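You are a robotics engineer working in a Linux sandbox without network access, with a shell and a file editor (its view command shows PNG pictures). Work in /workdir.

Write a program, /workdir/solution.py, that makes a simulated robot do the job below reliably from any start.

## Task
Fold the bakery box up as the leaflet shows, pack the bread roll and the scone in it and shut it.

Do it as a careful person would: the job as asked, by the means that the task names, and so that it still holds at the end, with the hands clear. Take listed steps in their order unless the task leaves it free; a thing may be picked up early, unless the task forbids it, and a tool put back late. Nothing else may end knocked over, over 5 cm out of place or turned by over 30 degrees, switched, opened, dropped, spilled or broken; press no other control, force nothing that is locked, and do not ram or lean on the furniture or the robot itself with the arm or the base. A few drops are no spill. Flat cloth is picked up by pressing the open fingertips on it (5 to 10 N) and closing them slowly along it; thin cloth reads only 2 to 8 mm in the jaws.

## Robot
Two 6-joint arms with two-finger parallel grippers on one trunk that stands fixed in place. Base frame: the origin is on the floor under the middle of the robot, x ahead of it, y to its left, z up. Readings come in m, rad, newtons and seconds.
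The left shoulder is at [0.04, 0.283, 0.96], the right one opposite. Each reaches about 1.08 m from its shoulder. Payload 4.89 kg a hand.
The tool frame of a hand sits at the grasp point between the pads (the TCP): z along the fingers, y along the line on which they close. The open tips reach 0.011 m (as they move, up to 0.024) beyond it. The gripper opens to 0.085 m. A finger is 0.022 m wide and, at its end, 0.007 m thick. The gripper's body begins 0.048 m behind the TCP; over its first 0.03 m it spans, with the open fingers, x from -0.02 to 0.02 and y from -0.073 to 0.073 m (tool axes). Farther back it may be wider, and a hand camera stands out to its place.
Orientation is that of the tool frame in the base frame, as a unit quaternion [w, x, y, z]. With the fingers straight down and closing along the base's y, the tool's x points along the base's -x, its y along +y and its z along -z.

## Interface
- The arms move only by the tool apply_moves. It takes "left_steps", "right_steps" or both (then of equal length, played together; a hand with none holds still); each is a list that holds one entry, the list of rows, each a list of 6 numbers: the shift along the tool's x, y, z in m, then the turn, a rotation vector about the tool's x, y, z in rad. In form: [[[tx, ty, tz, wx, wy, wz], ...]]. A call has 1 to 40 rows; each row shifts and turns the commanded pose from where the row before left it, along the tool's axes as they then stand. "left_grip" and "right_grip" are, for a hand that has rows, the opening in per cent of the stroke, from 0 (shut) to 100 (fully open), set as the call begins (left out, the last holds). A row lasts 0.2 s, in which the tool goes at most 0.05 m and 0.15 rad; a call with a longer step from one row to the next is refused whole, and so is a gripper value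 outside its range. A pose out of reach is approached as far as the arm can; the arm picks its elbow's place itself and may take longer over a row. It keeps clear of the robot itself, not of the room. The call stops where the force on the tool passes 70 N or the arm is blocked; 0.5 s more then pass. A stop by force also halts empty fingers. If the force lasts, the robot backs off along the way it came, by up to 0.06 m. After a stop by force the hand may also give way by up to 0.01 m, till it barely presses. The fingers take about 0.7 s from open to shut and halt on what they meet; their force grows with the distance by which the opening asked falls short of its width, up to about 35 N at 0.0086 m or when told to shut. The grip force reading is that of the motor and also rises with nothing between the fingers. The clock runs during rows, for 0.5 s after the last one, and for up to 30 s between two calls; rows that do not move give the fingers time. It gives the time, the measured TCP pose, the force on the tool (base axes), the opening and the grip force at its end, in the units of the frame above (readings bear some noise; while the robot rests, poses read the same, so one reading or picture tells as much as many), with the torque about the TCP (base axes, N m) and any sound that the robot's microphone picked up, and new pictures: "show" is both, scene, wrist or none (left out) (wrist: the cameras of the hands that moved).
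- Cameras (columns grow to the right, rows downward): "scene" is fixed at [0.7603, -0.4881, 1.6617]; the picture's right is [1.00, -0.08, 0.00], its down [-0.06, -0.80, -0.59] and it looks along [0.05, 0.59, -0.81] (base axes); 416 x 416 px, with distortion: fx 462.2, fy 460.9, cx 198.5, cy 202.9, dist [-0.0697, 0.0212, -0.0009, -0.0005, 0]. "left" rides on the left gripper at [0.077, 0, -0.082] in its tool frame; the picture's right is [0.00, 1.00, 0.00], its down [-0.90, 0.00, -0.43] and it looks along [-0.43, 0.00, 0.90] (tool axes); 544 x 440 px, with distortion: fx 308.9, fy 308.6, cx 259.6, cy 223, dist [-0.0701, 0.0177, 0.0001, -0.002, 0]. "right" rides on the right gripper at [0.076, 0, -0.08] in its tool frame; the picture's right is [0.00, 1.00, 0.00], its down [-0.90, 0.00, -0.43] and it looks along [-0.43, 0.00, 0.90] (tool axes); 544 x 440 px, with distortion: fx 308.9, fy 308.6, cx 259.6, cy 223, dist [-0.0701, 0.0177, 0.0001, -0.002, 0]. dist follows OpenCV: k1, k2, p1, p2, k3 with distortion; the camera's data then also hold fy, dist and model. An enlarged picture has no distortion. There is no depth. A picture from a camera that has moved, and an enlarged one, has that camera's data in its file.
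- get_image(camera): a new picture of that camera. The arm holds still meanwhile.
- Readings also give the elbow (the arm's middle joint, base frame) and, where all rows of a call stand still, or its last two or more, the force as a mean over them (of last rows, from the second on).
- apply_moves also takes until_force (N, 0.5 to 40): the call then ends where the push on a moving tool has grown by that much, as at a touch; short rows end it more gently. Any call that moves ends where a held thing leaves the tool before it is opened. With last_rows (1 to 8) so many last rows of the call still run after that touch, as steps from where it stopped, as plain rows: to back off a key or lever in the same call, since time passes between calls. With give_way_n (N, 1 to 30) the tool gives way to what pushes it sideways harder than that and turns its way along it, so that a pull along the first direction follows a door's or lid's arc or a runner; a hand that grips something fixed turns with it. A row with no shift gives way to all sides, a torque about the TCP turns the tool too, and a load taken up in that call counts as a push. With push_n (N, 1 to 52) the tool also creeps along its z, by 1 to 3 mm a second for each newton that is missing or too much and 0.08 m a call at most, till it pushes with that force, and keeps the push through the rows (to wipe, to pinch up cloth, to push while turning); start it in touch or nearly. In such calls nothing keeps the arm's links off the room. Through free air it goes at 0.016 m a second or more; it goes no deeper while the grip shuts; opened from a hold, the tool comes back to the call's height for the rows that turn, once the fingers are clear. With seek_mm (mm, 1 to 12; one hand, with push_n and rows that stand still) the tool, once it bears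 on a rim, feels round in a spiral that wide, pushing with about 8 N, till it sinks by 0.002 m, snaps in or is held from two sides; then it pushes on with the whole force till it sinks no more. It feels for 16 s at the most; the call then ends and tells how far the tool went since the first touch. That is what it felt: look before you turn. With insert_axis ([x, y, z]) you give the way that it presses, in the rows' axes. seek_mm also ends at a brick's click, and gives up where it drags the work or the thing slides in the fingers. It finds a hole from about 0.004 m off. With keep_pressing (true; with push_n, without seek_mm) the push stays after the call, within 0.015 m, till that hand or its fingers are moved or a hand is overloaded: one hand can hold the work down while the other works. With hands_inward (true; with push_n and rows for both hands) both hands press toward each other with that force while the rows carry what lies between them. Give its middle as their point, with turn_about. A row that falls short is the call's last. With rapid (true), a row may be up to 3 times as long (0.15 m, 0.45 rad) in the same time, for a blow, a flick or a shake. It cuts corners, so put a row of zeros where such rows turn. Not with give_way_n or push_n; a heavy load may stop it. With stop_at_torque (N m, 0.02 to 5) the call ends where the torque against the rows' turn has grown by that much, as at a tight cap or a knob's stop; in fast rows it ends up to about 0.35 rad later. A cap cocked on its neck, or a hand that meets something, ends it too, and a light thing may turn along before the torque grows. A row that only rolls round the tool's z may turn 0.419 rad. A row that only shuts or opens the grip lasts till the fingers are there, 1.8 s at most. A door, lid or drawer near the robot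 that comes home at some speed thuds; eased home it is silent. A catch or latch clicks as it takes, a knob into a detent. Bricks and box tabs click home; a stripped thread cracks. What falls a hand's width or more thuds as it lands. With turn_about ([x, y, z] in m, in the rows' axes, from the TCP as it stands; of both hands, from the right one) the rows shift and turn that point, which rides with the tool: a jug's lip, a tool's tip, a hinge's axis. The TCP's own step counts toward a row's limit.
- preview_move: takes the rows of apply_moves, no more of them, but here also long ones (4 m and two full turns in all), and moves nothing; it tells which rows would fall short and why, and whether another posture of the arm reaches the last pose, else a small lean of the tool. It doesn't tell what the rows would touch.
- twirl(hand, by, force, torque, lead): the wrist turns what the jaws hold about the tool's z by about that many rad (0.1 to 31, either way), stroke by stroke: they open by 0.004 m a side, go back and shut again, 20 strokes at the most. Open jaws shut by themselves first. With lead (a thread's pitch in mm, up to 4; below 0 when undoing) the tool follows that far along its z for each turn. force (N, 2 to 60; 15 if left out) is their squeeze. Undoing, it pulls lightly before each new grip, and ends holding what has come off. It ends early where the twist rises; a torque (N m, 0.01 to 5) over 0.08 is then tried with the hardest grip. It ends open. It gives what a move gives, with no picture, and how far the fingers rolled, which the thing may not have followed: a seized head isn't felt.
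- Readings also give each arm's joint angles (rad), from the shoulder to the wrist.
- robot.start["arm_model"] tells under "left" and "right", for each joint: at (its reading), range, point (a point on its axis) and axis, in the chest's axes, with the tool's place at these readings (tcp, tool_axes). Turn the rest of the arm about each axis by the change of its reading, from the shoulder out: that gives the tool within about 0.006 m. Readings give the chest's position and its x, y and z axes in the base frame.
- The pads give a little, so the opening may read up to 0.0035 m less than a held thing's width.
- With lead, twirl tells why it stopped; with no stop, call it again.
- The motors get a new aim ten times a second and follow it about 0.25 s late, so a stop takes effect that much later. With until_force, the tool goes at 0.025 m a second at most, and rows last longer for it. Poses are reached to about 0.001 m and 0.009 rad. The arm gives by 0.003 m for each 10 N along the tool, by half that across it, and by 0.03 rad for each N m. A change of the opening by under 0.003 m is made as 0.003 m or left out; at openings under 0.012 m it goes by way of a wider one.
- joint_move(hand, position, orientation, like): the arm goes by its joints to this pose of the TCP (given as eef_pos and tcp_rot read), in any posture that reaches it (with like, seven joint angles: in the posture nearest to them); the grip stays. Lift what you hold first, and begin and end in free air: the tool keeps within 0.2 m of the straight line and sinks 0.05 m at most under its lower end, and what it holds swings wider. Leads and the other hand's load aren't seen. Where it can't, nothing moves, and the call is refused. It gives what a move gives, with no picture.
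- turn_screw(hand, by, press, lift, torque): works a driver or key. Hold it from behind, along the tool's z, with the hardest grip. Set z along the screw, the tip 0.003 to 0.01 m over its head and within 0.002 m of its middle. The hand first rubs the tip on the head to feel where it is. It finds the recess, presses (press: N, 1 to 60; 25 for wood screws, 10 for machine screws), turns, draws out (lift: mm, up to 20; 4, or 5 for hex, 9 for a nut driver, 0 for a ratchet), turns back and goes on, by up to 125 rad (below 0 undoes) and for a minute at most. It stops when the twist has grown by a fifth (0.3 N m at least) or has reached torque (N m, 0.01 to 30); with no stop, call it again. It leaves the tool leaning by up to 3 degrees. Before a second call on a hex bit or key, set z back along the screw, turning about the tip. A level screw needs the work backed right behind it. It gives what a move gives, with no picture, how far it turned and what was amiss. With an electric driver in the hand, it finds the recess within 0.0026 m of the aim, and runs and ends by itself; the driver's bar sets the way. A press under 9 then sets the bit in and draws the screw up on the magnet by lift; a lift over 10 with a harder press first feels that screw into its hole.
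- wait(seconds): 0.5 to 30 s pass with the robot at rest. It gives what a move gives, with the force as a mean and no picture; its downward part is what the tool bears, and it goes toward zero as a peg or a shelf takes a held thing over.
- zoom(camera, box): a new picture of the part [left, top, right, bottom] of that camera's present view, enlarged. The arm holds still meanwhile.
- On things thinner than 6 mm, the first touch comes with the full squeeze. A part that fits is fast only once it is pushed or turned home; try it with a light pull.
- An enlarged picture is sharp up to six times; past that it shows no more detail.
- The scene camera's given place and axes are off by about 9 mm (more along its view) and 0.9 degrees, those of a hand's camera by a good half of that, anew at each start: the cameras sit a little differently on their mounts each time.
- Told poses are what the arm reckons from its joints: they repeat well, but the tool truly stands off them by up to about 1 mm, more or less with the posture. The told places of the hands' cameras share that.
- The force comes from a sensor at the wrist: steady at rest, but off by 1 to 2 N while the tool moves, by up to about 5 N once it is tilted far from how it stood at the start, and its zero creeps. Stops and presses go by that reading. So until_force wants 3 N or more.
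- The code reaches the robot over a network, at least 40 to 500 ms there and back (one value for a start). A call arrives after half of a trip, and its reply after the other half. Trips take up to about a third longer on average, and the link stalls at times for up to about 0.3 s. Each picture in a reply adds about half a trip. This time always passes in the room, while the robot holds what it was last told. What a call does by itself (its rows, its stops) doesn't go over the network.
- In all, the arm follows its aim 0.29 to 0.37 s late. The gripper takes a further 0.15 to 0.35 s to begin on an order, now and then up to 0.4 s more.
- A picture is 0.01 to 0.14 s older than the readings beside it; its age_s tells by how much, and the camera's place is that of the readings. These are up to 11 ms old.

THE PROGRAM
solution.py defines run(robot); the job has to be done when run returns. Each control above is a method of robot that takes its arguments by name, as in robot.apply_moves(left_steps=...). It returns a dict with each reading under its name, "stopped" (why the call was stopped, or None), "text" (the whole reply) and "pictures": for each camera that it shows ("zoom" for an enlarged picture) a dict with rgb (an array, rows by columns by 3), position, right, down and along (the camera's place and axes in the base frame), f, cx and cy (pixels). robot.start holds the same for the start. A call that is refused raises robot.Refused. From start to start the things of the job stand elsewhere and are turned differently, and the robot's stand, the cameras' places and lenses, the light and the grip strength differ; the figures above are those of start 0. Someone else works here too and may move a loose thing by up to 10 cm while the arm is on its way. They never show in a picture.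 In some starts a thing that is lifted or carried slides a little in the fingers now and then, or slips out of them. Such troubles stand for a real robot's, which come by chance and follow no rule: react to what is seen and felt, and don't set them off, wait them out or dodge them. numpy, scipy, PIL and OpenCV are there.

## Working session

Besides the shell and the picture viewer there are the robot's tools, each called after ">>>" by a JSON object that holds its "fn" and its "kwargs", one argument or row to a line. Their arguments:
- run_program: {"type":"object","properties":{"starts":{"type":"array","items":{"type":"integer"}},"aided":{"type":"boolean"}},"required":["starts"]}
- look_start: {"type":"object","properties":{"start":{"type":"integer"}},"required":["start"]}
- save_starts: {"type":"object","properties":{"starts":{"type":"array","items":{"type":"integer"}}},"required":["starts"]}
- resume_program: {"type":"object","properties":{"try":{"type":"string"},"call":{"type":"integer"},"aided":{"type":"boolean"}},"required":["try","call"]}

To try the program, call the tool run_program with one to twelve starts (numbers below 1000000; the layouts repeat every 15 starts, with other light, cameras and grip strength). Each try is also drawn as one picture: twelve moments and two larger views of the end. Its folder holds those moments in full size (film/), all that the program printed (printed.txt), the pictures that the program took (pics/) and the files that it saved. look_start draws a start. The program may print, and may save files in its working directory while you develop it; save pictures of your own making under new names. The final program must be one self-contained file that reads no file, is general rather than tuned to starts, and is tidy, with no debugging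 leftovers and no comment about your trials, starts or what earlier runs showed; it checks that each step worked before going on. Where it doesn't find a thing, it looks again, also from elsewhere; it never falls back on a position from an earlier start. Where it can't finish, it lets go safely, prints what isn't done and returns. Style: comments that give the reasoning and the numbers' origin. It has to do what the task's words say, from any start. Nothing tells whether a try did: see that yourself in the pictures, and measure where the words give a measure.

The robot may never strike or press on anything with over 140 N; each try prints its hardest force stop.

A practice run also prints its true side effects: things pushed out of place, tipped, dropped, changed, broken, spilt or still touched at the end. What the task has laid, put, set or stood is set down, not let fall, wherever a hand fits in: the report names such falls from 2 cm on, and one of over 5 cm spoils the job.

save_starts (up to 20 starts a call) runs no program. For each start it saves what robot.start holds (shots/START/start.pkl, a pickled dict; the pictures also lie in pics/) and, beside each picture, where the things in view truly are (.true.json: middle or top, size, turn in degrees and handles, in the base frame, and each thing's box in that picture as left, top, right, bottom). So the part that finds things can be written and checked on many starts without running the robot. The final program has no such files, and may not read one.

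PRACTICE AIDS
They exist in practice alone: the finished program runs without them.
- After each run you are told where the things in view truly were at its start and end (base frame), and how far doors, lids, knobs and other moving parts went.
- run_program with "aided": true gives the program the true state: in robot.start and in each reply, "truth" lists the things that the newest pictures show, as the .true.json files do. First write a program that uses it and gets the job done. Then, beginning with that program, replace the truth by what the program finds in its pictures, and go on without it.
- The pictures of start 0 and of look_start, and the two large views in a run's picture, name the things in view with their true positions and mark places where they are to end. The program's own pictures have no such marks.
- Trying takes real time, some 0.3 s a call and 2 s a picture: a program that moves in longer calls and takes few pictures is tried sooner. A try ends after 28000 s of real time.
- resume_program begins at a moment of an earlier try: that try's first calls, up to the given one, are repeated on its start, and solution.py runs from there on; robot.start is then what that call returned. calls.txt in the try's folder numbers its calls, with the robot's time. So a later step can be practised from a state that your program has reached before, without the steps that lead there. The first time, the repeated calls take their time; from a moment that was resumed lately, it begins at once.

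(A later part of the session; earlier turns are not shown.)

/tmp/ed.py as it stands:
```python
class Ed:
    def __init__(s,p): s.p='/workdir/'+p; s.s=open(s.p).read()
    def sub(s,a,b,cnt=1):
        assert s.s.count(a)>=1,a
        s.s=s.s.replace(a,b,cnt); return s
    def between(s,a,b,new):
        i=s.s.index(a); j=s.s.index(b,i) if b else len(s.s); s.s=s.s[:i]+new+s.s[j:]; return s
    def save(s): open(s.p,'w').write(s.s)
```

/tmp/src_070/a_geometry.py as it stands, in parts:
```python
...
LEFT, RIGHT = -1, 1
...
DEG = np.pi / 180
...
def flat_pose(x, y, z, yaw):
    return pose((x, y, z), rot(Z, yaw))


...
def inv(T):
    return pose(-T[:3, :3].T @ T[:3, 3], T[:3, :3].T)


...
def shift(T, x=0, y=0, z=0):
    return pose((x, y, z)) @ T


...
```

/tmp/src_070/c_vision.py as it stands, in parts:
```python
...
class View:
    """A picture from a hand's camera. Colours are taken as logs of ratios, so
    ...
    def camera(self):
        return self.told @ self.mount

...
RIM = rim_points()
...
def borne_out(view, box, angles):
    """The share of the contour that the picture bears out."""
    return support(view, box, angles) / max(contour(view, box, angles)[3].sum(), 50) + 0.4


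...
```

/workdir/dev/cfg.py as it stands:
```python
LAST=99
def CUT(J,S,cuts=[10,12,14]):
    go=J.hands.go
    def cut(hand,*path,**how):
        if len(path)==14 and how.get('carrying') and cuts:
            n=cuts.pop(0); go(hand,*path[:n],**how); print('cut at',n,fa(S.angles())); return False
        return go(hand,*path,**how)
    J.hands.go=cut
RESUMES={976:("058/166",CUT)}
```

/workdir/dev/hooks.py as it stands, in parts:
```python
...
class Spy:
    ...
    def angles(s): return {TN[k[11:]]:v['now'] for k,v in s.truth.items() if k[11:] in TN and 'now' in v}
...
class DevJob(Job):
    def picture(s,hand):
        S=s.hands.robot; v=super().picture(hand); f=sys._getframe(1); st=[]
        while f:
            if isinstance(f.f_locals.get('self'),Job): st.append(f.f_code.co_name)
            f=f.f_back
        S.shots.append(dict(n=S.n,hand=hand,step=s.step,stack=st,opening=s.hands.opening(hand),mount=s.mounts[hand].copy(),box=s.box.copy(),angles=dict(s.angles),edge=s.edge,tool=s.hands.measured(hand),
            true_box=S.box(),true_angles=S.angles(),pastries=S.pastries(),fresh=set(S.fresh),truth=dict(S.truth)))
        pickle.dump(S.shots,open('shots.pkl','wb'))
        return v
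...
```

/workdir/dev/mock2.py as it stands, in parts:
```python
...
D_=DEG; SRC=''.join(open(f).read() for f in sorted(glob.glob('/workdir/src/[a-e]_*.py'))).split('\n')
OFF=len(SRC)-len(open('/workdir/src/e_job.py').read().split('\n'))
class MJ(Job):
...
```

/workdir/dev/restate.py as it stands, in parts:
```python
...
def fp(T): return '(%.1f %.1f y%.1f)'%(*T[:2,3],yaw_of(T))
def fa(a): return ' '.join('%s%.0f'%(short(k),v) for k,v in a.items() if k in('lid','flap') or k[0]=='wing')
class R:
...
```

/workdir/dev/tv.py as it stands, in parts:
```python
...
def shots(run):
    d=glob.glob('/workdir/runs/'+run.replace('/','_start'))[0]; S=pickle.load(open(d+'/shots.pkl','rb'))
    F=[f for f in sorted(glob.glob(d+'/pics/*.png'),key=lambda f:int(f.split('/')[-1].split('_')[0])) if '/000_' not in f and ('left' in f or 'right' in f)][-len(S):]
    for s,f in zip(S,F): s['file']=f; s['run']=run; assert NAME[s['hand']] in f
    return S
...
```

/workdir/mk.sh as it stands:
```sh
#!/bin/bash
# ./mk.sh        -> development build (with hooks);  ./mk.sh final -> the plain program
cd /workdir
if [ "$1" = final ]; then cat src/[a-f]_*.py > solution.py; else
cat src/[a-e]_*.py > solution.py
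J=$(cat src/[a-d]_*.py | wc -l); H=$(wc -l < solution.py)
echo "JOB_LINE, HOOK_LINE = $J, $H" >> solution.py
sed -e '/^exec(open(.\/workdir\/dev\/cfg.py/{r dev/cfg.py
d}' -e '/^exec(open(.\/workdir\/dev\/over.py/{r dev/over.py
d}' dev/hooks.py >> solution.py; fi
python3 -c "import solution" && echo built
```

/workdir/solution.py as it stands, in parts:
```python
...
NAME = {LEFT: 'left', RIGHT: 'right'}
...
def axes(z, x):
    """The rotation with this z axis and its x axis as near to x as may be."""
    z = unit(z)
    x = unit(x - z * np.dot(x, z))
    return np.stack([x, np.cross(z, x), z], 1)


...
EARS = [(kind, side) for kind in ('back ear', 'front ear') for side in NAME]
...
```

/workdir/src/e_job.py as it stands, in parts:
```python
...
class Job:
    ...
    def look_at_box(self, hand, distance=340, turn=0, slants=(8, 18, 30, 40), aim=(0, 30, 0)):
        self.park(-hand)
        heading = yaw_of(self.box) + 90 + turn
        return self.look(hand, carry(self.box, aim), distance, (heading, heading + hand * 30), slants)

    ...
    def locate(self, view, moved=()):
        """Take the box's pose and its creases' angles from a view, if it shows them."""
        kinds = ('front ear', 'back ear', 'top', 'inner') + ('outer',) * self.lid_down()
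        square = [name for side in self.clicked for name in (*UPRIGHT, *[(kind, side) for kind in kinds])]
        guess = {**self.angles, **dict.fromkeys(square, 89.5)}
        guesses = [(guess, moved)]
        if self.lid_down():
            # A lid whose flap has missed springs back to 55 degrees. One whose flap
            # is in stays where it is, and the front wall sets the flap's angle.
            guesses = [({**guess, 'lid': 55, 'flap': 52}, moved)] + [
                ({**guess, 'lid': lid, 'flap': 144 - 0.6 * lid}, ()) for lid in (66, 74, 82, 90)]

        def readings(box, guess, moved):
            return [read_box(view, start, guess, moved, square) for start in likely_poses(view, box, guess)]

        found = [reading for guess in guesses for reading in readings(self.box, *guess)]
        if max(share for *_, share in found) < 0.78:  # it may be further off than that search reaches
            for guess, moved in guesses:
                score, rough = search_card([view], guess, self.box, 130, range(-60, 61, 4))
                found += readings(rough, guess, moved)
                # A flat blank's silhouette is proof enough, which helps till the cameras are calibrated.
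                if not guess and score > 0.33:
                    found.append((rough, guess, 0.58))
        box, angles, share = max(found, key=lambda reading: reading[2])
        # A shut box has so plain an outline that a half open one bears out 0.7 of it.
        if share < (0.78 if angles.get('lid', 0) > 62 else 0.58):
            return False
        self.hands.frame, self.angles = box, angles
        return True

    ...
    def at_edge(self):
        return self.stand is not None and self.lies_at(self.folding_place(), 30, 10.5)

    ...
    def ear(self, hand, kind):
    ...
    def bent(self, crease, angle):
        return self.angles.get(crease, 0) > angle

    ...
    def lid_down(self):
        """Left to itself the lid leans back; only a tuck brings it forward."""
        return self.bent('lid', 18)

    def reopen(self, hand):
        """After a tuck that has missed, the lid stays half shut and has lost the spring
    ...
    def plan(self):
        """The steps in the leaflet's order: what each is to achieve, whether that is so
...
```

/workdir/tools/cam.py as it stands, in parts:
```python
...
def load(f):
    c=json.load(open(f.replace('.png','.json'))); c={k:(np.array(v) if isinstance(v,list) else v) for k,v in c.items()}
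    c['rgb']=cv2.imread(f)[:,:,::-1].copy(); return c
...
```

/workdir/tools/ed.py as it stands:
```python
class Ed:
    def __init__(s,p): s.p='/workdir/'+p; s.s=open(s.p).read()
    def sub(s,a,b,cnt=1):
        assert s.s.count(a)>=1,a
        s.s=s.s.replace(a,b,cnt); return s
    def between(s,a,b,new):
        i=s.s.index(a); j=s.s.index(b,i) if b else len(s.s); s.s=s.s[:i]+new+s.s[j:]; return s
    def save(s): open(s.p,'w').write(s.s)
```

View /tmp/o.png

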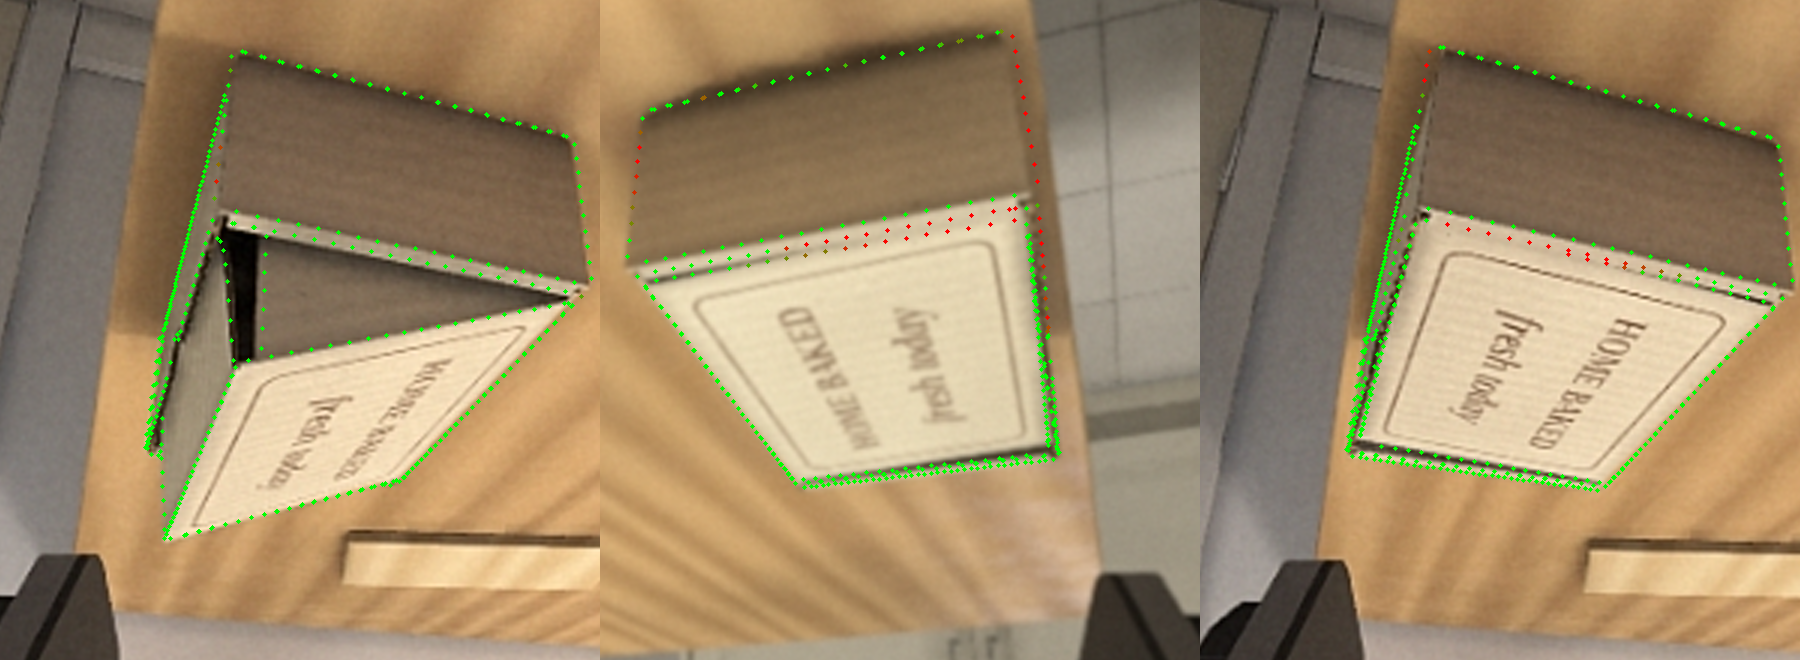

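```bash
cd /workdir && python3 - <<'E'
import sys; sys.path.insert(0,'tools')
from ed import Ed
e=Ed('src/e_job.py')
e.sub("""        if self.lid_down():
            # A lid whose flap has missed""","""        if self.lid_down() and 'lid' in moved:
            # A lid whose flap has missed""")
e.sub("""        # A shut box has so plain an outline that a half open one bears out 0.7 of it.
        if share < (0.78 if angles.get('lid', 0) > 62 else 0.58):""","""        # A shut box has so plain an outline that other things easily bear out 0.6 of it.
        if share < (0.7 if angles.get('lid', 0) > 62 else 0.58):""")
e.sub("""        else:
            if self.lid_down():
                self.reopen(hand)
""","""        else:
            self.locate(self.look_at_box(hand))  # a view from the side leaves the rim's place 5 mm in doubt
            if self.lid_down():
                self.reopen(hand)
""")
e.save()
E
cat > /tmp/v5.py <<'E'
exec(open('/workdir/dev/restate.py').read())
rng=np.random.default_rng(0)
for d in sorted(glob.glob('/workdir/runs/06[5-9]_*'))+['/workdir/runs/071_start166']:
    S=pickle.load(open(d+'/shots.pkl','rb')); pics=sorted(glob.glob(d+'/pics/*.png'))[-len(S):]
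    for s,p in zip(S,pics):
        t=s['true_angles']
        if 'flap' not in s['angles'] or t['lid']>60: continue
        cam=json.load(open(p.replace('.png','.json'))); cam['rgb']=cv2.imread(p)[:,:,::-1].copy(); v=View(cam,85,s['mount'])
        if np.arccos(-v.camera[2,2])/DEG>22: continue
        J=Job(R(14)); J.clicked={LEFT,RIGHT}
        J.angles={**s['angles'],'lid':t['lid']+2,'flap':t['flap']-2}; J.hands.frame=shift(s['true_box']@flat_pose(-4.5,1,0,0.4),z=s['box'][2,3]-740)
        ok=J.locate(v); print(p[14:],'true %.0f/%.0f'%(t['lid'],t['flap']),ok,fp(inv(s['true_box'])@J.box),fa(J.angles),'q%.2f'%borne_out(v,J.box,J.angles),flush=True)
E
python3 /tmp/v5.py
```

```text
065_start166/pics/495_right.png true -5/46 True (-0.7 0.3 y0.8) lid-4 rw96 lw89 flap46 q0.90
066_start166/pics/495_right.png true -5/46 True (-0.9 0.2 y0.7) lid-4 rw96 lw89 flap46 q0.90
066_start166/pics/514_right.png true -4/46 True (-0.5 -0.0 y0.5) lid-4 rw96 lw89 flap46 q0.84
066_start166/pics/539_right.png true 14/59 True (-0.6 -0.9 y0.6) lid16 rw96 lw89 flap63 q0.90
066_start166/pics/562_right.png true 14/59 True (-1.1 -2.0 y0.9) lid15 rw95 lw89 flap63 q0.92
066_start166/pics/587_right.png true 23/61 True (-1.4 -1.4 y0.5) lid24 rw95 lw90 flap62 q0.77
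066_start166/pics/605_right.png true -5/51 True (-0.7 0.8 y0.4) lid-4 rw96 lw89 flap50 q0.90
067_start128/pics/436_right.png true -11/58 True (-1.8 -1.0 y-0.4) lid-10 rw93 lw95 flap59 q0.84
067_start152/pics/440_right.png true -11/58 True (-0.1 -0.1 y-0.0) lid-11 rw95 lw92 flap59 q0.90
067_start166/pics/434_right.png true -2/58 True (-0.8 0.6 y0.1) lid-2 rw89 lw91 flap58 q0.96
067_start166/pics/459_right.png true 36/60 True (-0.5 -1.7 y0.6) lid38 rw89 lw92 flap59 q0.73
067_start166/pics/482_right.png true -4/47 True (-0.7 0.4 y-0.1) lid-3 rw89 lw91 flap46 q0.91
067_start166/pics/508_right.png true 55/54 True (-0.9 -2.3 y0.3) lid57 rw88 lw91 flap53 q0.76
067_start166/pics/530_right.png true -5/48 True (-1.0 0.2 y0.3) lid-5 rw88 lw92 flap48 q0.90
067_start180/pics/448_left.png true -8/58 True (-0.4 1.5 y0.1) lid-7 lw94 rw93 flap58 q0.90
067_start182/pics/445_right.png true -3/58 True (0.5 1.4 y0.3) lid-3 rw94 lw93 flap58 q0.91
067_start184/pics/446_left.png true -12/60 True (-0.4 1.3 y-0.4) lid-10 lw89 rw97 flap58 q0.89
067_start185/pics/461_right.png true -12/58 True (1.2 0.3 y-0.1) lid-12 rw96 lw92 flap58 q0.89
067_start187/pics/426_left.png true -12/60 True (2.5 -0.0 y-0.1) lid-11 lw89 rw97 flap60 q0.79
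067_start189/pics/431_right.png true -10/57 True (0.4 0.6 y0.3) lid-9 rw92 lw94 flap57 q0.85
067_start190/pics/432_right.png true -9/58 True (1.5 0.9 y-0.4) lid-9 rw96 lw92 flap57 q0.83
067_start193/pics/437_right.png true -12/58 True (0.7 1.1 y0.4) lid-11 rw94 lw92 flap58 q0.88
067_start194/pics/431_right.png true -4/58 True (0.1 1.8 y0.4) lid-4 rw96 lw91 flap58 q0.87
068_start166/pics/495_right.png true -5/51 True (-1.6 -0.2 y0.8) lid-4 rw95 lw90 flap50 q0.90
068_start166/pics/520_right.png true 14/59 True (-1.2 0.3 y0.2) lid16 rw95 lw90 flap65 q0.99
069_start166/pics/495_right.png true -5/51 True (-0.9 0.1 y0.7) lid-4 rw95 lw89 flap50 q0.91
071_start166/pics/495_right.png true -5/46 True (-1.0 0.0 y0.8) lid-4 rw95 lw89 flap46 q0.90
071_start166/pics/545_right.png true -5/50 True (-1.4 0.5 y-0.1) lid-4 rw95 lw90 flap49 q0.83
071_start166/pics/595_right.png true -5/52 True (-0.9 -0.1 y0.3) lid-4 rw95 lw89 flap51 q0.85
```

```bash
cd /workdir && ./mk.sh final && awk 'length>120{print FILENAME": "FNR": "length}' solution.py; grep -n -i "trial\|run 0\|start [0-9]\|debug\|truth\|open(" solution.py; python3 -m pyflakes solution.py 2>/dev/null; diff final_070.py solution.py; cp solution.py final_072.py
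```

```text
built
solution.py: 481: 121
solution.py: 986: 121
solution.py: 1582: 121
solution.py: 1733: 121
solution.py: 1738: 124
1658:    def reopen(self, hand):
1706:                self.reopen(hand)
950a951
>         self.pressed_home = False  # the lid, since the last tuck
1050,1054c1051,1059
<         square = [name for side in self.clicked for name in ('front', 'back', ('front ear', side), ('back ear', side),
<                                                              ('top', side), ('inner', side))]
<         guesses = [{**self.angles, **dict.fromkeys(square, 89.5)}]
<         if 'lid' in moved and self.bent('lid', 70):  # a lid whose flap has missed springs back to 55 degrees
<             guesses.append({**guesses[0], 'lid': 55, 'flap': 50})
---
>         kinds = ('front ear', 'back ear', 'top', 'inner') + ('outer',) * self.lid_down()
>         square = [name for side in self.clicked for name in (*UPRIGHT, *[(kind, side) for kind in kinds])]
>         guess = {**self.angles, **dict.fromkeys(square, 89.5)}
>         guesses = [(guess, moved)]
>         if self.lid_down() and 'lid' in moved:
>             # A lid whose flap has missed springs back to 55 degrees. One whose flap
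>             # is in stays where it is, and the front wall sets the flap's angle.
>             guesses = [({**guess, 'lid': 55, 'flap': 52}, moved)] + [
>                 ({**guess, 'lid': lid, 'flap': 144 - 0.6 * lid}, ()) for lid in (66, 74, 82, 90)]
1056c1061
<         def readings(box, guess):
---
>         def readings(box, guess, moved):
1059c1064
<         found = [reading for guess in guesses for reading in readings(self.box, guess)]
---
>         found = [reading for guess in guesses for reading in readings(self.box, *guess)]
1061c1066
<             for guess in guesses:
---
>             for guess, moved in guesses:
1063c1068
<                 found += readings(rough, guess)
---
>                 found += readings(rough, guess, moved)
1068,1069c1073,1074
<         # A shut box has so plain an outline that a half open one bears out 0.7 of it.
<         if share < (0.78 if angles.get('lid', 0) > 70 else 0.58):
---
>         # A shut box has so plain an outline that other things easily bear out 0.6 of it.
>         if share < (0.7 if angles.get('lid', 0) > 62 else 0.58):
1077c1082,1085
<         expected, view = self.angles, self.look_at_box(hand)
---
>         sights = [(hand,), (hand, 380, hand * 40, (25, 35, 15)), (-hand, 440, 0, (25, 35, 15))]
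>         if self.lid_down():  # from above, a lid that is ajar looks like a shut one
>             sights = [(side, 340, side * 70, (55, 45, 35)) for side in (hand, -hand)] + sights[1:2]
>         expected, view = self.angles, self.look_at_box(*sights[0])
1082,1083c1090,1091
<         for hand, distance, turn in ((hand, 380, hand * 40), (-hand, 440, 0)):
<             other = self.look_at_box(hand, distance, turn, (25, 35, 15))
---
>         for sight in sights[1:]:
>             other = self.look_at_box(*sight)
1675a1684
>         self.angles.update(lid=55, flap=52)  # should the tuck break off
1691c1700,1701
<         if self.bent('lid', 68):  # the flap is in, or the lid wouldn't stay there
---
>         self.pressed_home = False
>         if self.bent('lid', 62) and self.bent('flap', 80):  # only inside the box does the flap stay so far bent
1693a1704
>             self.locate(self.look_at_box(hand))  # a view from the side leaves the rim's place 5 mm in doubt
1701a1713
>         self.pressed_home = True
1736c1748
<             ('shut the lid', self.bent('lid', 85), self.shut)]
---
>             ('shut the lid', self.pressed_home and self.bent('lid', 85) and self.bent('flap', 80), self.shut)]
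1764c1776
<             self.check(self.lead, *self.angles)
---
>             self.check(self.lead, *(('lid', 'flap') if self.lid_down() else self.angles))
```

```bash
cd /workdir && for n in 481 986 1582 1733 1738; do sed -n "$((n-1)),$((n+1))p" solution.py; echo ---; done
```

```text
        parent, point, axis, _ = PANELS[name]
        on_crease = np.linalg.norm(np.cross(spots - point, axis), axis=1) < 0.1 if parent else np.zeros(len(spots), bool)
        points[name] = spots, along, on_crease
---
        x, y, z = self.box[:3, 3]
        spots = [pose((np.clip(x - 80, 440, 540), y - hand * aside, z + 250), axes(-Z, -X)) for aside in (340, 300, 260)]
        spot = min(spots, key=lambda spot: self.strain(hand, spot))
---
        # One that has fallen into the box is taken up again and set down properly.
        astray = [place for place in seen if fallen and all(np.linalg.norm(place - other) > 30 for other in self.packed)]
        self.packed = [place for place in seen if not any(place is other for other in astray)]
---
        flap = self.bent('flap', 33) or self.lid_down()
        steps = [('find the blank and the pastries', self.edge is not None and self.pastries + self.packed, self.survey),
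                 ("draw the blank to the table's edge", body or self.berth is not None or self.at_edge(), self.set_up),
---
        steps += [(f'fold the {NAME[side]} ears in', self.bent(('outer', side), 20) or all(
            self.bent(ear, 72) for ear in EARS if ear[1] == side), partial(self.fold_ears, side)) for side in (lead, -lead)]
        steps += [(f'lock the {NAME[side]} side wall', self.locked(side), partial(self.fold_side, side))
---
```

```bash
cd /workdir && python3 - <<'E'
import sys; sys.path.insert(0,'tools')
from ed import Ed
Ed('src/c_vision.py').sub("""        on_crease = np.linalg.norm(np.cross(spots - point, axis), axis=1) < 0.1 if parent else np.zeros(len(spots), bool)
        points[name] = spots, along, on_crease
""","""        off_crease = np.linalg.norm(np.cross(spots - point, axis), axis=1) if parent else np.ones(len(spots))
        points[name] = spots, along, off_crease < 0.1
""").save()
e=Ed('src/e_job.py')
e.sub("""y - hand * aside, z + 250), axes(-Z, -X)) for aside in (340, 300, 260)]""","""y - hand * aside, z + 250), axes(-Z, -X))
                 for aside in (340, 300, 260)]""")
e.sub("""        astray = [place for place in seen if fallen and all(""","""        astray = [place for place in seen
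                  if fallen and all(""")
e.between("        flap = self.bent('flap', 33) or self.lid_down()","        steps += [(f'lock the","""        found = self.edge is not None and self.pastries + self.packed
        flap = self.bent('flap', 33) or self.lid_down()
        steps = [('find the blank and the pastries', found, self.survey),
                 ("draw the blank to the table's edge", body or self.berth is not None or self.at_edge(), self.set_up),
                 ('fold the back wall up', self.bent('back', 62), self.back_wall),
                 ('fold the front wall up', self.bent('front', 62), self.front_wall)]
        steps += [(f'fold the {NAME[side]} ears in',
                   self.bent(('outer', side), 20) or all(self.bent(ear, 72) for ear in EARS if ear[1] == side),
                   partial(self.fold_ears, side)) for side in (lead, -lead)]
""")
e.save()
E
./mk.sh final && awk 'length>120{print FILENAME": "FNR": "length}' solution.py; diff final_072.py solution.py; python3 - <<'E'
import importlib.util,numpy as np,pickle
def L(p):
    s=importlib.util.spec_from_file_location(p[:-3],'/workdir/'+p); m=importlib.util.module_from_spec(s); s.loader.exec_module(m); return m
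a,b=L('final_072.py'),L('solution.py')
print(all(np.array_equal(x,y) for k in a.RIM for x,y in zip(a.RIM[k],b.RIM[k])))
class R: start=pickle.load(open('/workdir/shots/14/start.pkl','rb'))
print([(w,bool(d)) for w,d,_ in a.Job(R).plan()]==[(w,bool(d)) for w,d,_ in b.Job(R).plan()])
E
cp solution.py final_072.py
```

```text
built
481,482c481,482
<         on_crease = np.linalg.norm(np.cross(spots - point, axis), axis=1) < 0.1 if parent else np.zeros(len(spots), bool)
<         points[name] = spots, along, on_crease
---
>         off_crease = np.linalg.norm(np.cross(spots - point, axis), axis=1) if parent else np.ones(len(spots))
>         points[name] = spots, along, off_crease < 0.1
986c986,987
<         spots = [pose((np.clip(x - 80, 440, 540), y - hand * aside, z + 250), axes(-Z, -X)) for aside in (340, 300, 260)]
---
>         spots = [pose((np.clip(x - 80, 440, 540), y - hand * aside, z + 250), axes(-Z, -X))
>                  for aside in (340, 300, 260)]
1582c1583,1584
<         astray = [place for place in seen if fallen and all(np.linalg.norm(place - other) > 30 for other in self.packed)]
---
>         astray = [place for place in seen
>                   if fallen and all(np.linalg.norm(place - other) > 30 for other in self.packed)]
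1731a1734
>         found = self.edge is not None and self.pastries + self.packed
1733c1736
<         steps = [('find the blank and the pastries', self.edge is not None and self.pastries + self.packed, self.survey),
---
>         steps = [('find the blank and the pastries', found, self.survey),
1737,1738c1740,1742
<         steps += [(f'fold the {NAME[side]} ears in', self.bent(('outer', side), 20) or all(
<             self.bent(ear, 72) for ear in EARS if ear[1] == side), partial(self.fold_ears, side)) for side in (lead, -lead)]
---
>         steps += [(f'fold the {NAME[side]} ears in',
>                    self.bent(('outer', side), 20) or all(self.bent(ear, 72) for ear in EARS if ear[1] == side),
>                    partial(self.fold_ears, side)) for side in (lead, -lead)]
True
True
```

>>> {"fn": "run_program", "kwargs": {
  "starts": [209,210,211,213,214,216,217,219,220,221,222,223]
}}

```text
start 209: the program ran to its end; ended at 270 s after 122 calls; force stops 0; side effects: none; picture: runs/072_start209/film.png
truly, at the start (base frame, m): bakery box middle [0.537, 0.013, 0.741], turned -83.0 degrees; bread roll middle [0.679, -0.282, 0.768], turned -90.0 degrees; bakery box inside top [0.541, 0.014, 0.742], turned -83.0 degrees; scone middle [0.679, -0.378, 0.768], turned -90.0 degrees; bakery box left outer wall middle [0.524, 0.12, 0.741], turned to -0.0 degrees (shut 90.0, open 0.0); bakery box left wall top middle [0.521, 0.149, 0.741], turned to -0.0 degrees (shut 90.0, open 0.0); bakery box left back ear middle [0.601, 0.122, 0.741], turned to 0.0 degrees (shut 90.0, open 0.0); bakery box left inner wall middle [0.517, 0.178, 0.741], turned to -0.0 degrees (shut 90.0, open 0.0); bakery box left front ear middle [0.45, 0.104,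 0.741], turned to -0.0 degrees (shut 90.0, open 0.0); bakery box back wall middle [0.615, 0.022, 0.741], turned to -0.0 degrees (shut 90.0, open 0.0); bakery box left lid wing middle [0.681, 0.124, 0.741], turned to 0.0 degrees (shut 90.0, open 0.0); bakery box front wall middle [0.46, 0.004, 0.741], turned to 0.0 degrees (shut 90.0, open 0.0); bakery box lid middle [0.691, 0.032, 0.741], turned to -0.0 degrees (shut 90.0, open 0.0); cooling board middle [0.679, -0.33, 0.745], turned -180.0 degrees; bakery box right back ear middle [0.625, -0.078, 0.741], turned to 0.0 degrees (shut 90.0, open 0.0); bakery box right outer wall middle [0.55, -0.094, 0.741], turned to -0.0 degrees (shut 90.0, open 0.0)
truly, at the end (base frame, m): bakery box middle [0.423, 0.016, 0.741], turned -91.0 degrees; bread roll middle [0.679, -0.282, 0.768], turned -90.0 degrees; bakery box inside top [0.427, 0.016, 0.742], turned -91.0 degrees; scone middle [0.679, -0.378, 0.768], turned -90.0 degrees; bakery box tuck flap middle [0.533, 0.014, 0.907], turned to 0.0 degrees (shut 90.0, open 0.0); bakery box lid middle [0.502, 0.015, 0.84], turned to -16.9 degrees (shut 90.0, open 0.0); bakery box left lid wing middle [0.504, 0.107, 0.841], turned to 1.4 degrees (shut 90.0, open 0.0); bakery box right lid wing middle [0.501, -0.078, 0.841], turned to 0.0 degrees (shut 90.0, open 0.0); bakery box back wall middle [0.478, 0.015, 0.768], turned to 82.4 degrees (shut 90.0, open 0.0); bakery box front wall middle [0.371, 0.017, 0.768], turned to 86.5 degrees (shut 90.0, open 0.0); bakery box right back ear middle [0.479, -0.085, 0.766], turned to -6.6 degrees (shut 90.0, open 0.0); bakery box left back ear middle [0.482, 0.115, 0.766], turned to -6.6 degrees (shut 90.0, open 0.0); bakery box right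 front ear middle [0.367, -0.083, 0.766], turned to -5.8 degrees (shut 90.0, open 0.0); bakery box left front ear middle [0.371, 0.117, 0.766], turned to -5.8 degrees (shut 90.0, open 0.0); bakery box right outer wall middle [0.422, -0.092, 0.741], turned to 0.1 degrees (shut 90.0, open 0.0); bakery box left outer wall middle [0.425, 0.124, 0.741], turned to 0.0 degrees (shut 90.0, open 0.0)
truly, parts that move: bakery box left outer wall turns from 90 (shut) to 0 (open) degrees: -0 at the start, -0 to -0 on the way, 0 at the end; bakery box left wall top turns from 90 (shut) to 0 (open) degrees: -0 at the start, -0 to -0 on the way, -0 at the end; bakery box left back ear turns from 90 (shut) to 0 (open) degrees: 0 at the start, -18.2 to 0 on the way, -6.6 at the end; bakery box left inner wall turns from 90 (shut) to 0 (open) degrees: -0 at the start, -0 to -0 on the way, -0 at the end; bakery box left front ear turns from 90 (shut) to 0 (open) degrees: -0 at the start, -17.1 to -0 on the way, -5.8 at the end; bakery box back wall turns from 90 (shut) to 0 (open) degrees: -0 at the start, -0.6 to 145.7 on the way, 82.4 at the end; bakery box left lid wing turns from 90 (shut) to 0 (open) degrees: 0 at the start, 0 to 1.6 on the way, 1.4 at the end; bakery box front wall turns from 90 (shut) to 0 (open) degrees: 0 at the start, -0.5 to 145.3 on the way, 86.5 at the end
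Trouble at "fold the front wall up": can't multiply sequence by non-int of type 'numpy.bool'
Trouble at "fold the front wall up": can't multiply sequence by non-int of type 'numpy.bool'
Trouble at "fold the front wall up": can't multiply sequence by non-int of type 'numpy.bool'
Not done: fold the front wall up; fold the right ears in; fold the left ears in; lock the left side wall; lock the right side wall; slide the box back onto the table; pack one pastry; pack the other pastry; fold the lid's right wing in; fold the lid's left wing in; fold the tuck flap in; shut the lid.

start 210: the program ran to its end; ended at 306 s after 132 calls; force stops 0; side effects: none; picture: runs/072_start210/film.png
truly, at the start (base frame, m): bakery box middle [0.77, 0.078, 0.741], turned -53.0 degrees; bread roll middle [1.024, -0.138, 0.768], turned 108.0 degrees; bakery box inside top [0.773, 0.08, 0.742], turned -53.0 degrees; scone middle [0.994, -0.047, 0.768], turned 108.0 degrees; bakery box left inner wall middle [0.67, 0.21, 0.741], turned to -0.0 degrees (shut 90.0, open 0.0); bakery box left wall top middle [0.687, 0.187, 0.741], turned to -0.0 degrees (shut 90.0, open 0.0); bakery box left outer wall middle [0.705, 0.164, 0.741], turned to -0.0 degrees (shut 90.0, open 0.0); bakery box left front ear middle [0.648, 0.112, 0.741], turned to -0.0 degrees (shut 90.0, open 0.0); bakery box left back ear middle [0.77, 0.204, 0.741], turned to 0.0 degrees (shut 90.0, open 0.0); bakery box left lid wing middle [0.838, 0.246, 0.741], turned to 0.0 degrees (shut 90.0, open 0.0); bakery box right front ear middle [0.77, -0.048, 0.741], turned to -0.0 degrees (shut 90.0, open 0.0)
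truly, at the end (base frame, m): bakery box middle [0.63, 0.041, 0.741], turned -45.0 degrees; bread roll middle [1.024, -0.138, 0.768], turned 108.0 degrees; bakery box inside top [0.633, 0.044, 0.742], turned -45.0 degrees; scone middle [0.994, -0.047, 0.768], turned 108.0 degrees; bakery box tuck flap middle [0.707, 0.117, 0.907], turned to 0.0 degrees (shut 90.0, open 0.0); bakery box lid middle [0.685, 0.096, 0.84], turned to -17.3 degrees (shut 90.0, open 0.0); bakery box left lid wing middle [0.62, 0.161, 0.842], turned to 1.4 degrees (shut 90.0, open 0.0); bakery box right lid wing middle [0.751, 0.03, 0.841], turned to 0.0 degrees (shut 90.0, open 0.0); bakery box back wall middle [0.669, 0.079, 0.768], turned to 83.2 degrees (shut 90.0, open 0.0); bakery box front wall middle [0.593, 0.004, 0.768], turned to 86.9 degrees (shut 90.0, open 0.0); bakery box left back ear middle [0.6, 0.152, 0.766], turned to -9.1 degrees (shut 90.0, open 0.0); bakery box right back ear middle [0.742, 0.01, 0.766], turned to -9.1 degrees (shut 90.0, open 0.0); bakery box left front ear middle [0.52, 0.073, 0.766], turned to -7.5 degrees (shut 90.0, open 0.0); bakery box right front ear middle [0.662, -0.069, 0.766], turned to -7.5 degrees (shut 90.0, open 0.0); bakery box left outer wall middle [0.554, 0.117, 0.741], turned to 0.0 degrees (shut 90.0, open 0.0); bakery box right outer wall middle [0.706, -0.036, 0.741], turned to 0.0 degrees (shut 90.0, open 0.0)
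truly, parts that move: bakery box left inner wall turns from 90 (shut) to 0 (open) degrees: -0 at the start, -0 to -0 on the way, -0 at the end; bakery box left wall top turns from 90 (shut) to 0 (open) degrees: -0 at the start, -0 to -0 on the way, 0 at the end; bakery box left outer wall turns from 90 (shut) to 0 (open) degrees: -0 at the start, -0 to 0.1 on the way, 0 at the end; bakery box left front ear turns from 90 (shut) to 0 (open) degrees: -0 at the start, -18.9 to 0.1 on the way, -7.5 at the end; bakery box left back ear turns from 90 (shut) to 0 (open) degrees: 0 at the start, -21.3 to 0.1 on the way, -9.1 at the end; bakery box left lid wing turns from 90 (shut) to 0 (open) degrees: 0 at the start, 0 to 1.4 on the way, 1.4 at the end; bakery box right front ear turns from 90 (shut) to 0 (open) degrees: -0 at the start, -18.9 to 0.1 on the way, -7.5 at the end; bakery box front wall turns from 90 (shut) to 0 (open) degrees: 0 at the start, -0.2 to 145.9 on the way, 86.9 at the end
Trouble at "fold the front wall up": can't multiply sequence by non-int of type 'numpy.bool'
Trouble at "fold the front wall up": can't multiply sequence by non-int of type 'numpy.bool'
Trouble at "fold the front wall up": can't multiply sequence by non-int of type 'numpy.bool'
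Not done: fold the front wall up; fold the right ears in; fold the left ears in; lock the left side wall; lock the right side wall; slide the box back onto the table; pack one pastry; pack the other pastry; fold the lid's right wing in; fold the lid's left wing in; fold the tuck flap in; shut the lid.

start 211: the program ran to its end; ended at 284 s after 121 calls; force stops 0; side effects: none; picture: runs/072_start211/film.png
truly, at the start (base frame, m): bakery box middle [0.695, 0.02, 0.741], turned -72.0 degrees; bread roll middle [0.788, -0.329, 0.768], turned 14.0 degrees; bakery box inside top [0.698, 0.021, 0.742], turned -72.0 degrees; scone middle [0.881, -0.305, 0.768], turned 14.0 degrees; bakery box left front ear middle [0.591, 0.091, 0.741], turned to -0.0 degrees (shut 90.0, open 0.0); bakery box left inner wall middle [0.642, 0.177, 0.741], turned to -0.0 degrees (shut 90.0, open 0.0); bakery box left wall top middle [0.651, 0.15, 0.741], turned to -0.0 degrees (shut 90.0, open 0.0); bakery box left outer wall middle [0.661, 0.122, 0.741], turned to -0.0 degrees (shut 90.0, open 0.0); bakery box front wall middle [0.621, -0.005, 0.741], turned to 0.0 degrees (shut 90.0, open 0.0); bakery box left back ear middle [0.735, 0.139, 0.741], turned to 0.0 degrees (shut 90.0, open 0.0); bakery box back wall middle [0.769, 0.044, 0.741], turned to -0.0 degrees (shut 90.0, open 0.0); bakery box right front ear middle [0.654, -0.1, 0.741], turned to -0.0 degrees (shut 90.0, open 0.0); bakery box left lid wing middle [0.814, 0.157, 0.741], turned to 0.0 degrees (shut 90.0, open 0.0); cooling board middle [0.834, -0.317, 0.745], turned -76.0 degrees; bakery box right outer wall middle [0.729, -0.083, 0.741], turned to -0.0 degrees (shut 90.0, open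 0.0); bakery box right inner wall middle [0.747, -0.138, 0.741], turned to -0.0 degrees (shut 90.0, open 0.0)
truly, at the end (base frame, m): bakery box middle [0.573, 0.017, 0.741], turned -91.0 degrees; bread roll middle [0.788, -0.329, 0.768], turned 14.0 degrees; bakery box inside top [0.577, 0.017, 0.742], turned -91.0 degrees; scone middle [0.881, -0.305, 0.768], turned 14.0 degrees; bakery box tuck flap middle [0.682, 0.016, 0.907], turned to 0.0 degrees (shut 90.0, open 0.0); bakery box lid middle [0.652, 0.017, 0.84], turned to -16.4 degrees (shut 90.0, open 0.0); bakery box right lid wing middle [0.652, -0.076, 0.841], turned to 0.0 degrees (shut 90.0, open 0.0); bakery box left lid wing middle [0.653, 0.109, 0.841], turned to 1.4 degrees (shut 90.0, open 0.0); bakery box back wall middle [0.628, 0.017, 0.768], turned to 82.2 degrees (shut 90.0, open 0.0); bakery box front wall middle [0.521, 0.018, 0.768], turned to 86.6 degrees (shut 90.0, open 0.0); bakery box right back ear middle [0.629, -0.084, 0.766], turned to -5.9 degrees (shut 90.0, open 0.0); bakery box left back ear middle [0.631, 0.117, 0.766], turned to -5.9 degrees (shut 90.0, open 0.0); bakery box right front ear middle [0.518, -0.082, 0.766], turned to -5.9 degrees (shut 90.0, open 0.0); bakery box left front ear middle [0.52, 0.118, 0.766], turned to -5.9 degrees (shut 90.0, open 0.0); bakery box right outer wall middle [0.572, -0.091, 0.741], turned to 0.1 degrees (shut 90.0, open 0.0); bakery box left outer wall middle [0.574, 0.125, 0.741], turned to 0.0 degrees (shut 90.0, open 0.0)
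truly, parts that move: bakery box left front ear turns from 90 (shut) to 0 (open) degrees: -0 at the start, -17.3 to -0 on the way, -5.9 at the end; bakery box left inner wall turns from 90 (shut) to 0 (open) degrees: -0 at the start, -0 to -0 on the way, -0 at the end; bakery box left wall top turns from 90 (shut) to 0 (open) degrees: -0 at the start, -0 to -0 on the way, -0 at the end; bakery box left outer wall turns from 90 (shut) to 0 (open) degrees: -0 at the start, -0 to 0.1 on the way, 0 at the end; bakery box front wall turns from 90 (shut) to 0 (open) degrees: 0 at the start, -0.5 to 145.4 on the way, 86.6 at the end; bakery box left back ear turns from 90 (shut) to 0 (open) degrees: 0 at the start, -17.3 to 0.1 on the way, -5.9 at the end; bakery box back wall turns from 90 (shut) to 0 (open) degrees: -0 at the start, -0.5 to 145.4 on the way, 82.2 at the end; bakery box right front ear turns from 90 (shut) to 0 (open) degrees: -0 at the start, -17.3 to -0 on the way, -5.9 at the end
Trouble at "fold the front wall up": can't multiply sequence by non-int of type 'numpy.bool'
Trouble at "fold the front wall up": can't multiply sequence by non-int of type 'numpy.bool'
Trouble at "fold the front wall up": can't multiply sequence by non-int of type 'numpy.bool'
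Not done: fold the front wall up; fold the right ears in; fold the left ears in; lock the left side wall; lock the right side wall; slide the box back onto the table; pack one pastry; pack the other pastry; fold the lid's right wing in; fold the lid's left wing in; fold the tuck flap in; shut the lid.

start 213: the program ran to its end; ended at 271 s after 121 calls; force stops 0; side effects: none; picture: runs/072_start213/film.png
truly, at the start (base frame, m): bakery box middle [0.724, -0.034, 0.741], turned -98.0 degrees; bread roll middle [0.803, -0.273, 0.768], turned -51.0 degrees; bakery box inside top [0.728, -0.035, 0.742], turned -98.0 degrees; scone middle [0.863, -0.347, 0.768], turned -51.0 degrees; bakery box left front ear middle [0.662, 0.076, 0.741], turned to -0.0 degrees (shut 90.0, open 0.0); bakery box front wall middle [0.647, -0.023, 0.741], turned to 0.0 degrees (shut 90.0, open 0.0); bakery box left outer wall middle [0.739, 0.073, 0.741], turned to -0.0 degrees (shut 90.0, open 0.0); bakery box left wall top middle [0.743, 0.102, 0.741], turned to -0.0 degrees (shut 90.0, open 0.0); bakery box left inner wall middle [0.747, 0.13, 0.741], turned to -0.0 degrees (shut 90.0, open 0.0); cooling board middle [0.833, -0.31, 0.745], turned -141.0 degrees; bakery box right front ear middle [0.635, -0.123, 0.741], turned to -0.0 degrees (shut 90.0, open 0.0); bakery box right inner wall middle [0.702, -0.198, 0.741], turned to -0.0 degrees (shut 90.0, open 0.0); bakery box right wall top middle [0.705, -0.17, 0.741], turned to -0.0 degrees (shut 90.0, open 0.0); bakery box left back ear middle [0.814, 0.055, 0.741], turned to 0.0 degrees (shut 90.0, open 0.0); bakery box right outer wall middle [0.709, -0.141, 0.741], turned to -0.0 degrees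 (shut 90.0, open 0.0); bakery box back wall middle [0.802, -0.045, 0.741], turned to -0.0 degrees (shut 90.0, open 0.0)
truly, at the end (base frame, m): bakery box middle [0.573, -0.004, 0.741], turned -90.0 degrees; bread roll middle [0.803, -0.273, 0.768], turned -51.0 degrees; bakery box inside top [0.577, -0.004, 0.742], turned -90.0 degrees; scone middle [0.863, -0.347, 0.768], turned -51.0 degrees; bakery box tuck flap middle [0.681, -0.004, 0.907], turned to 0.0 degrees (shut 90.0, open 0.0); bakery box lid middle [0.651, -0.004, 0.84], turned to -16.3 degrees (shut 90.0, open 0.0); bakery box right lid wing middle [0.652, -0.096, 0.841], turned to 0.0 degrees (shut 90.0, open 0.0); bakery box left lid wing middle [0.651, 0.088, 0.842], turned to 1.4 degrees (shut 90.0, open 0.0); bakery box back wall middle [0.627, -0.004, 0.768], turned to 82.3 degrees (shut 90.0, open 0.0); bakery box front wall middle [0.52, -0.004, 0.768], turned to 86.4 degrees (shut 90.0, open 0.0); bakery box right back ear middle [0.63, -0.104, 0.766], turned to -5.9 degrees (shut 90.0, open 0.0); bakery box left back ear middle [0.629, 0.096, 0.766], turned to -5.9 degrees (shut 90.0, open 0.0); bakery box right front ear middle [0.52, -0.105, 0.766], turned to -1.0 degrees (shut 90.0, open 0.0); bakery box left front ear middle [0.519, 0.096, 0.766], turned to -1.0 degrees (shut 90.0, open 0.0); bakery box right outer wall middle [0.573, -0.112, 0.741], turned to 0.0 degrees (shut 90.0, open 0.0); bakery box left outer wall middle [0.572, 0.104, 0.741], turned to 0.0 degrees (shut 90.0, open 0.0)
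truly, parts that move: bakery box left front ear turns from 90 (shut) to 0 (open) degrees: -0 at the start, -14.6 to -0 on the way, -1 at the end; bakery box front wall turns from 90 (shut) to 0 (open) degrees: 0 at the start, -0.7 to 145 on the way, 86.4 at the end; bakery box left outer wall turns from 90 (shut) to 0 (open) degrees: -0 at the start, -0 to 0.1 on the way, 0 at the end; bakery box left wall top turns from 90 (shut) to 0 (open) degrees: -0 at the start, -0 to -0 on the way, 0 at the end; bakery box left inner wall turns from 90 (shut) to 0 (open) degrees: -0 at the start, -0 to -0 on the way, -0 at the end; bakery box right front ear turns from 90 (shut) to 0 (open) degrees: -0 at the start, -14.6 to -0 on the way, -1 at the end; bakery box right inner wall turns from 90 (shut) to 0 (open) degrees: -0 at the start, -0 to -0 on the way, -0 at the end; bakery box right wall top turns from 90 (shut) to 0 (open) degrees: -0 at the start, -0 to -0 on the way, 0 at the end
Trouble at "fold the front wall up": can't multiply sequence by non-int of type 'numpy.bool'
Trouble at "fold the front wall up": can't multiply sequence by non-int of type 'numpy.bool'
Trouble at "fold the front wall up": can't multiply sequence by non-int of type 'numpy.bool'
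Not done: fold the front wall up; fold the right ears in; fold the left ears in; lock the left side wall; lock the right side wall; slide the box back onto the table; pack one pastry; pack the other pastry; fold the lid's right wing in; fold the lid's left wing in; fold the tuck flap in; shut the lid.

start 214: the program ran to its end; ended at 299 s after 121 calls; force stops 0; side effects: none; picture: runs/072_start214/film.png
truly, at the start (base frame, m): bakery box middle [0.765, 0.135, 0.741], turned -48.0 degrees; bread roll middle [1.013, -0.089, 0.768], turned 114.0 degrees; bakery box inside top [0.768, 0.138, 0.742], turned -48.0 degrees; scone middle [0.974, -0.001, 0.77], turned 114.0 degrees; bakery box left inner wall middle [0.653, 0.258, 0.741], turned to 0.0 degrees (shut 90.0, open 0.0); bakery box left wall top middle [0.672, 0.236, 0.741], turned to 0.0 degrees (shut 90.0, open 0.0); bakery box left outer wall middle [0.692, 0.215, 0.741], turned to -0.0 degrees (shut 90.0, open 0.0); bakery box left back ear middle [0.753, 0.261, 0.741], turned to 0.0 degrees (shut 90.0, open 0.0); bakery box left front ear middle [0.64, 0.158, 0.741], turned to -0.0 degrees (shut 90.0, open 0.0); bakery box left lid wing middle [0.818, 0.308, 0.741], turned to -0.0 degrees (shut 90.0, open 0.0); bakery box back wall middle [0.822, 0.187, 0.741], turned to 0.1 degrees (shut 90.0, open 0.0); bakery box front wall middle [0.707, 0.083, 0.741], turned to -0.0 degrees (shut 90.0, open 0.0); bakery box right front ear middle [0.776, 0.009, 0.741], turned to -0.0 degrees (shut 90.0, open 0.0); bakery box lid middle [0.879, 0.239, 0.741], turned to 0.0 degrees (shut 90.0, open 0.0); bakery box tuck flap middle [0.934, 0.289, 0.741], turned to -0.0 degrees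 (shut 90.0, open 0.0); bakery box right back ear middle [0.889, 0.112, 0.741], turned to 0.0 degrees (shut 90.0, open 0.0)
truly, at the end (base frame, m): bakery box middle [0.623, 0.117, 0.741], turned -46.0 degrees; bread roll middle [1.012, -0.091, 0.768], turned 116.0 degrees; bakery box inside top [0.626, 0.12, 0.742], turned -46.0 degrees; scone middle [0.97, -0.004, 0.768], turned 116.0 degrees; bakery box tuck flap middle [0.7, 0.192, 0.908], turned to 0.0 degrees (shut 90.0, open 0.0); bakery box lid middle [0.679, 0.172, 0.84], turned to -16.9 degrees (shut 90.0, open 0.0); bakery box left lid wing middle [0.614, 0.238, 0.842], turned to 1.4 degrees (shut 90.0, open 0.0); bakery box right lid wing middle [0.744, 0.106, 0.841], turned to 0.0 degrees (shut 90.0, open 0.0); bakery box back wall middle [0.662, 0.155, 0.768], turned to 83.0 degrees (shut 90.0, open 0.0); bakery box front wall middle [0.585, 0.081, 0.768], turned to 86.9 degrees (shut 90.0, open 0.0); bakery box left back ear middle [0.594, 0.229, 0.766], turned to -8.1 degrees (shut 90.0, open 0.0); bakery box left front ear middle [0.513, 0.151, 0.766], turned to -7.3 degrees (shut 90.0, open 0.0); bakery box right back ear middle [0.734, 0.085, 0.766], turned to -8.1 degrees (shut 90.0, open 0.0); bakery box right front ear middle [0.654, 0.007, 0.766], turned to -7.3 degrees (shut 90.0, open 0.0); bakery box left outer wall middle [0.548, 0.195, 0.741], turned to 0.0 degrees (shut 90.0, open 0.0); bakery box right outer wall middle [0.698, 0.04, 0.741], turned to 0.0 degrees (shut 90.0, open 0.0)
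truly, parts that move: bakery box left inner wall turns from 90 (shut) to 0 (open) degrees: 0 at the start, 0 to 0 on the way, -0 at the end; bakery box left wall top turns from 90 (shut) to 0 (open) degrees: 0 at the start, 0 to 0 on the way, 0 at the end; bakery box left outer wall turns from 90 (shut) to 0 (open) degrees: -0 at the start, -0 to 0.1 on the way, 0 at the end; bakery box left back ear turns from 90 (shut) to 0 (open) degrees: 0 at the start, -19.8 to 0.1 on the way, -8.1 at the end; bakery box left front ear turns from 90 (shut) to 0 (open) degrees: -0 at the start, -18.7 to -0 on the way, -7.3 at the end; bakery box left lid wing turns from 90 (shut) to 0 (open) degrees: -0 at the start, -0 to 1.4 on the way, 1.4 at the end; bakery box back wall turns from 90 (shut) to 0 (open) degrees: 0.1 at the start, -0.5 to 146.2 on the way, 83 at the end; bakery box front wall turns from 90 (shut) to 0 (open) degrees: -0 at the start, -0.6 to 145.8 on the way, 86.9 at the end
Trouble at "fold the front wall up": can't multiply sequence by non-int of type 'numpy.bool'
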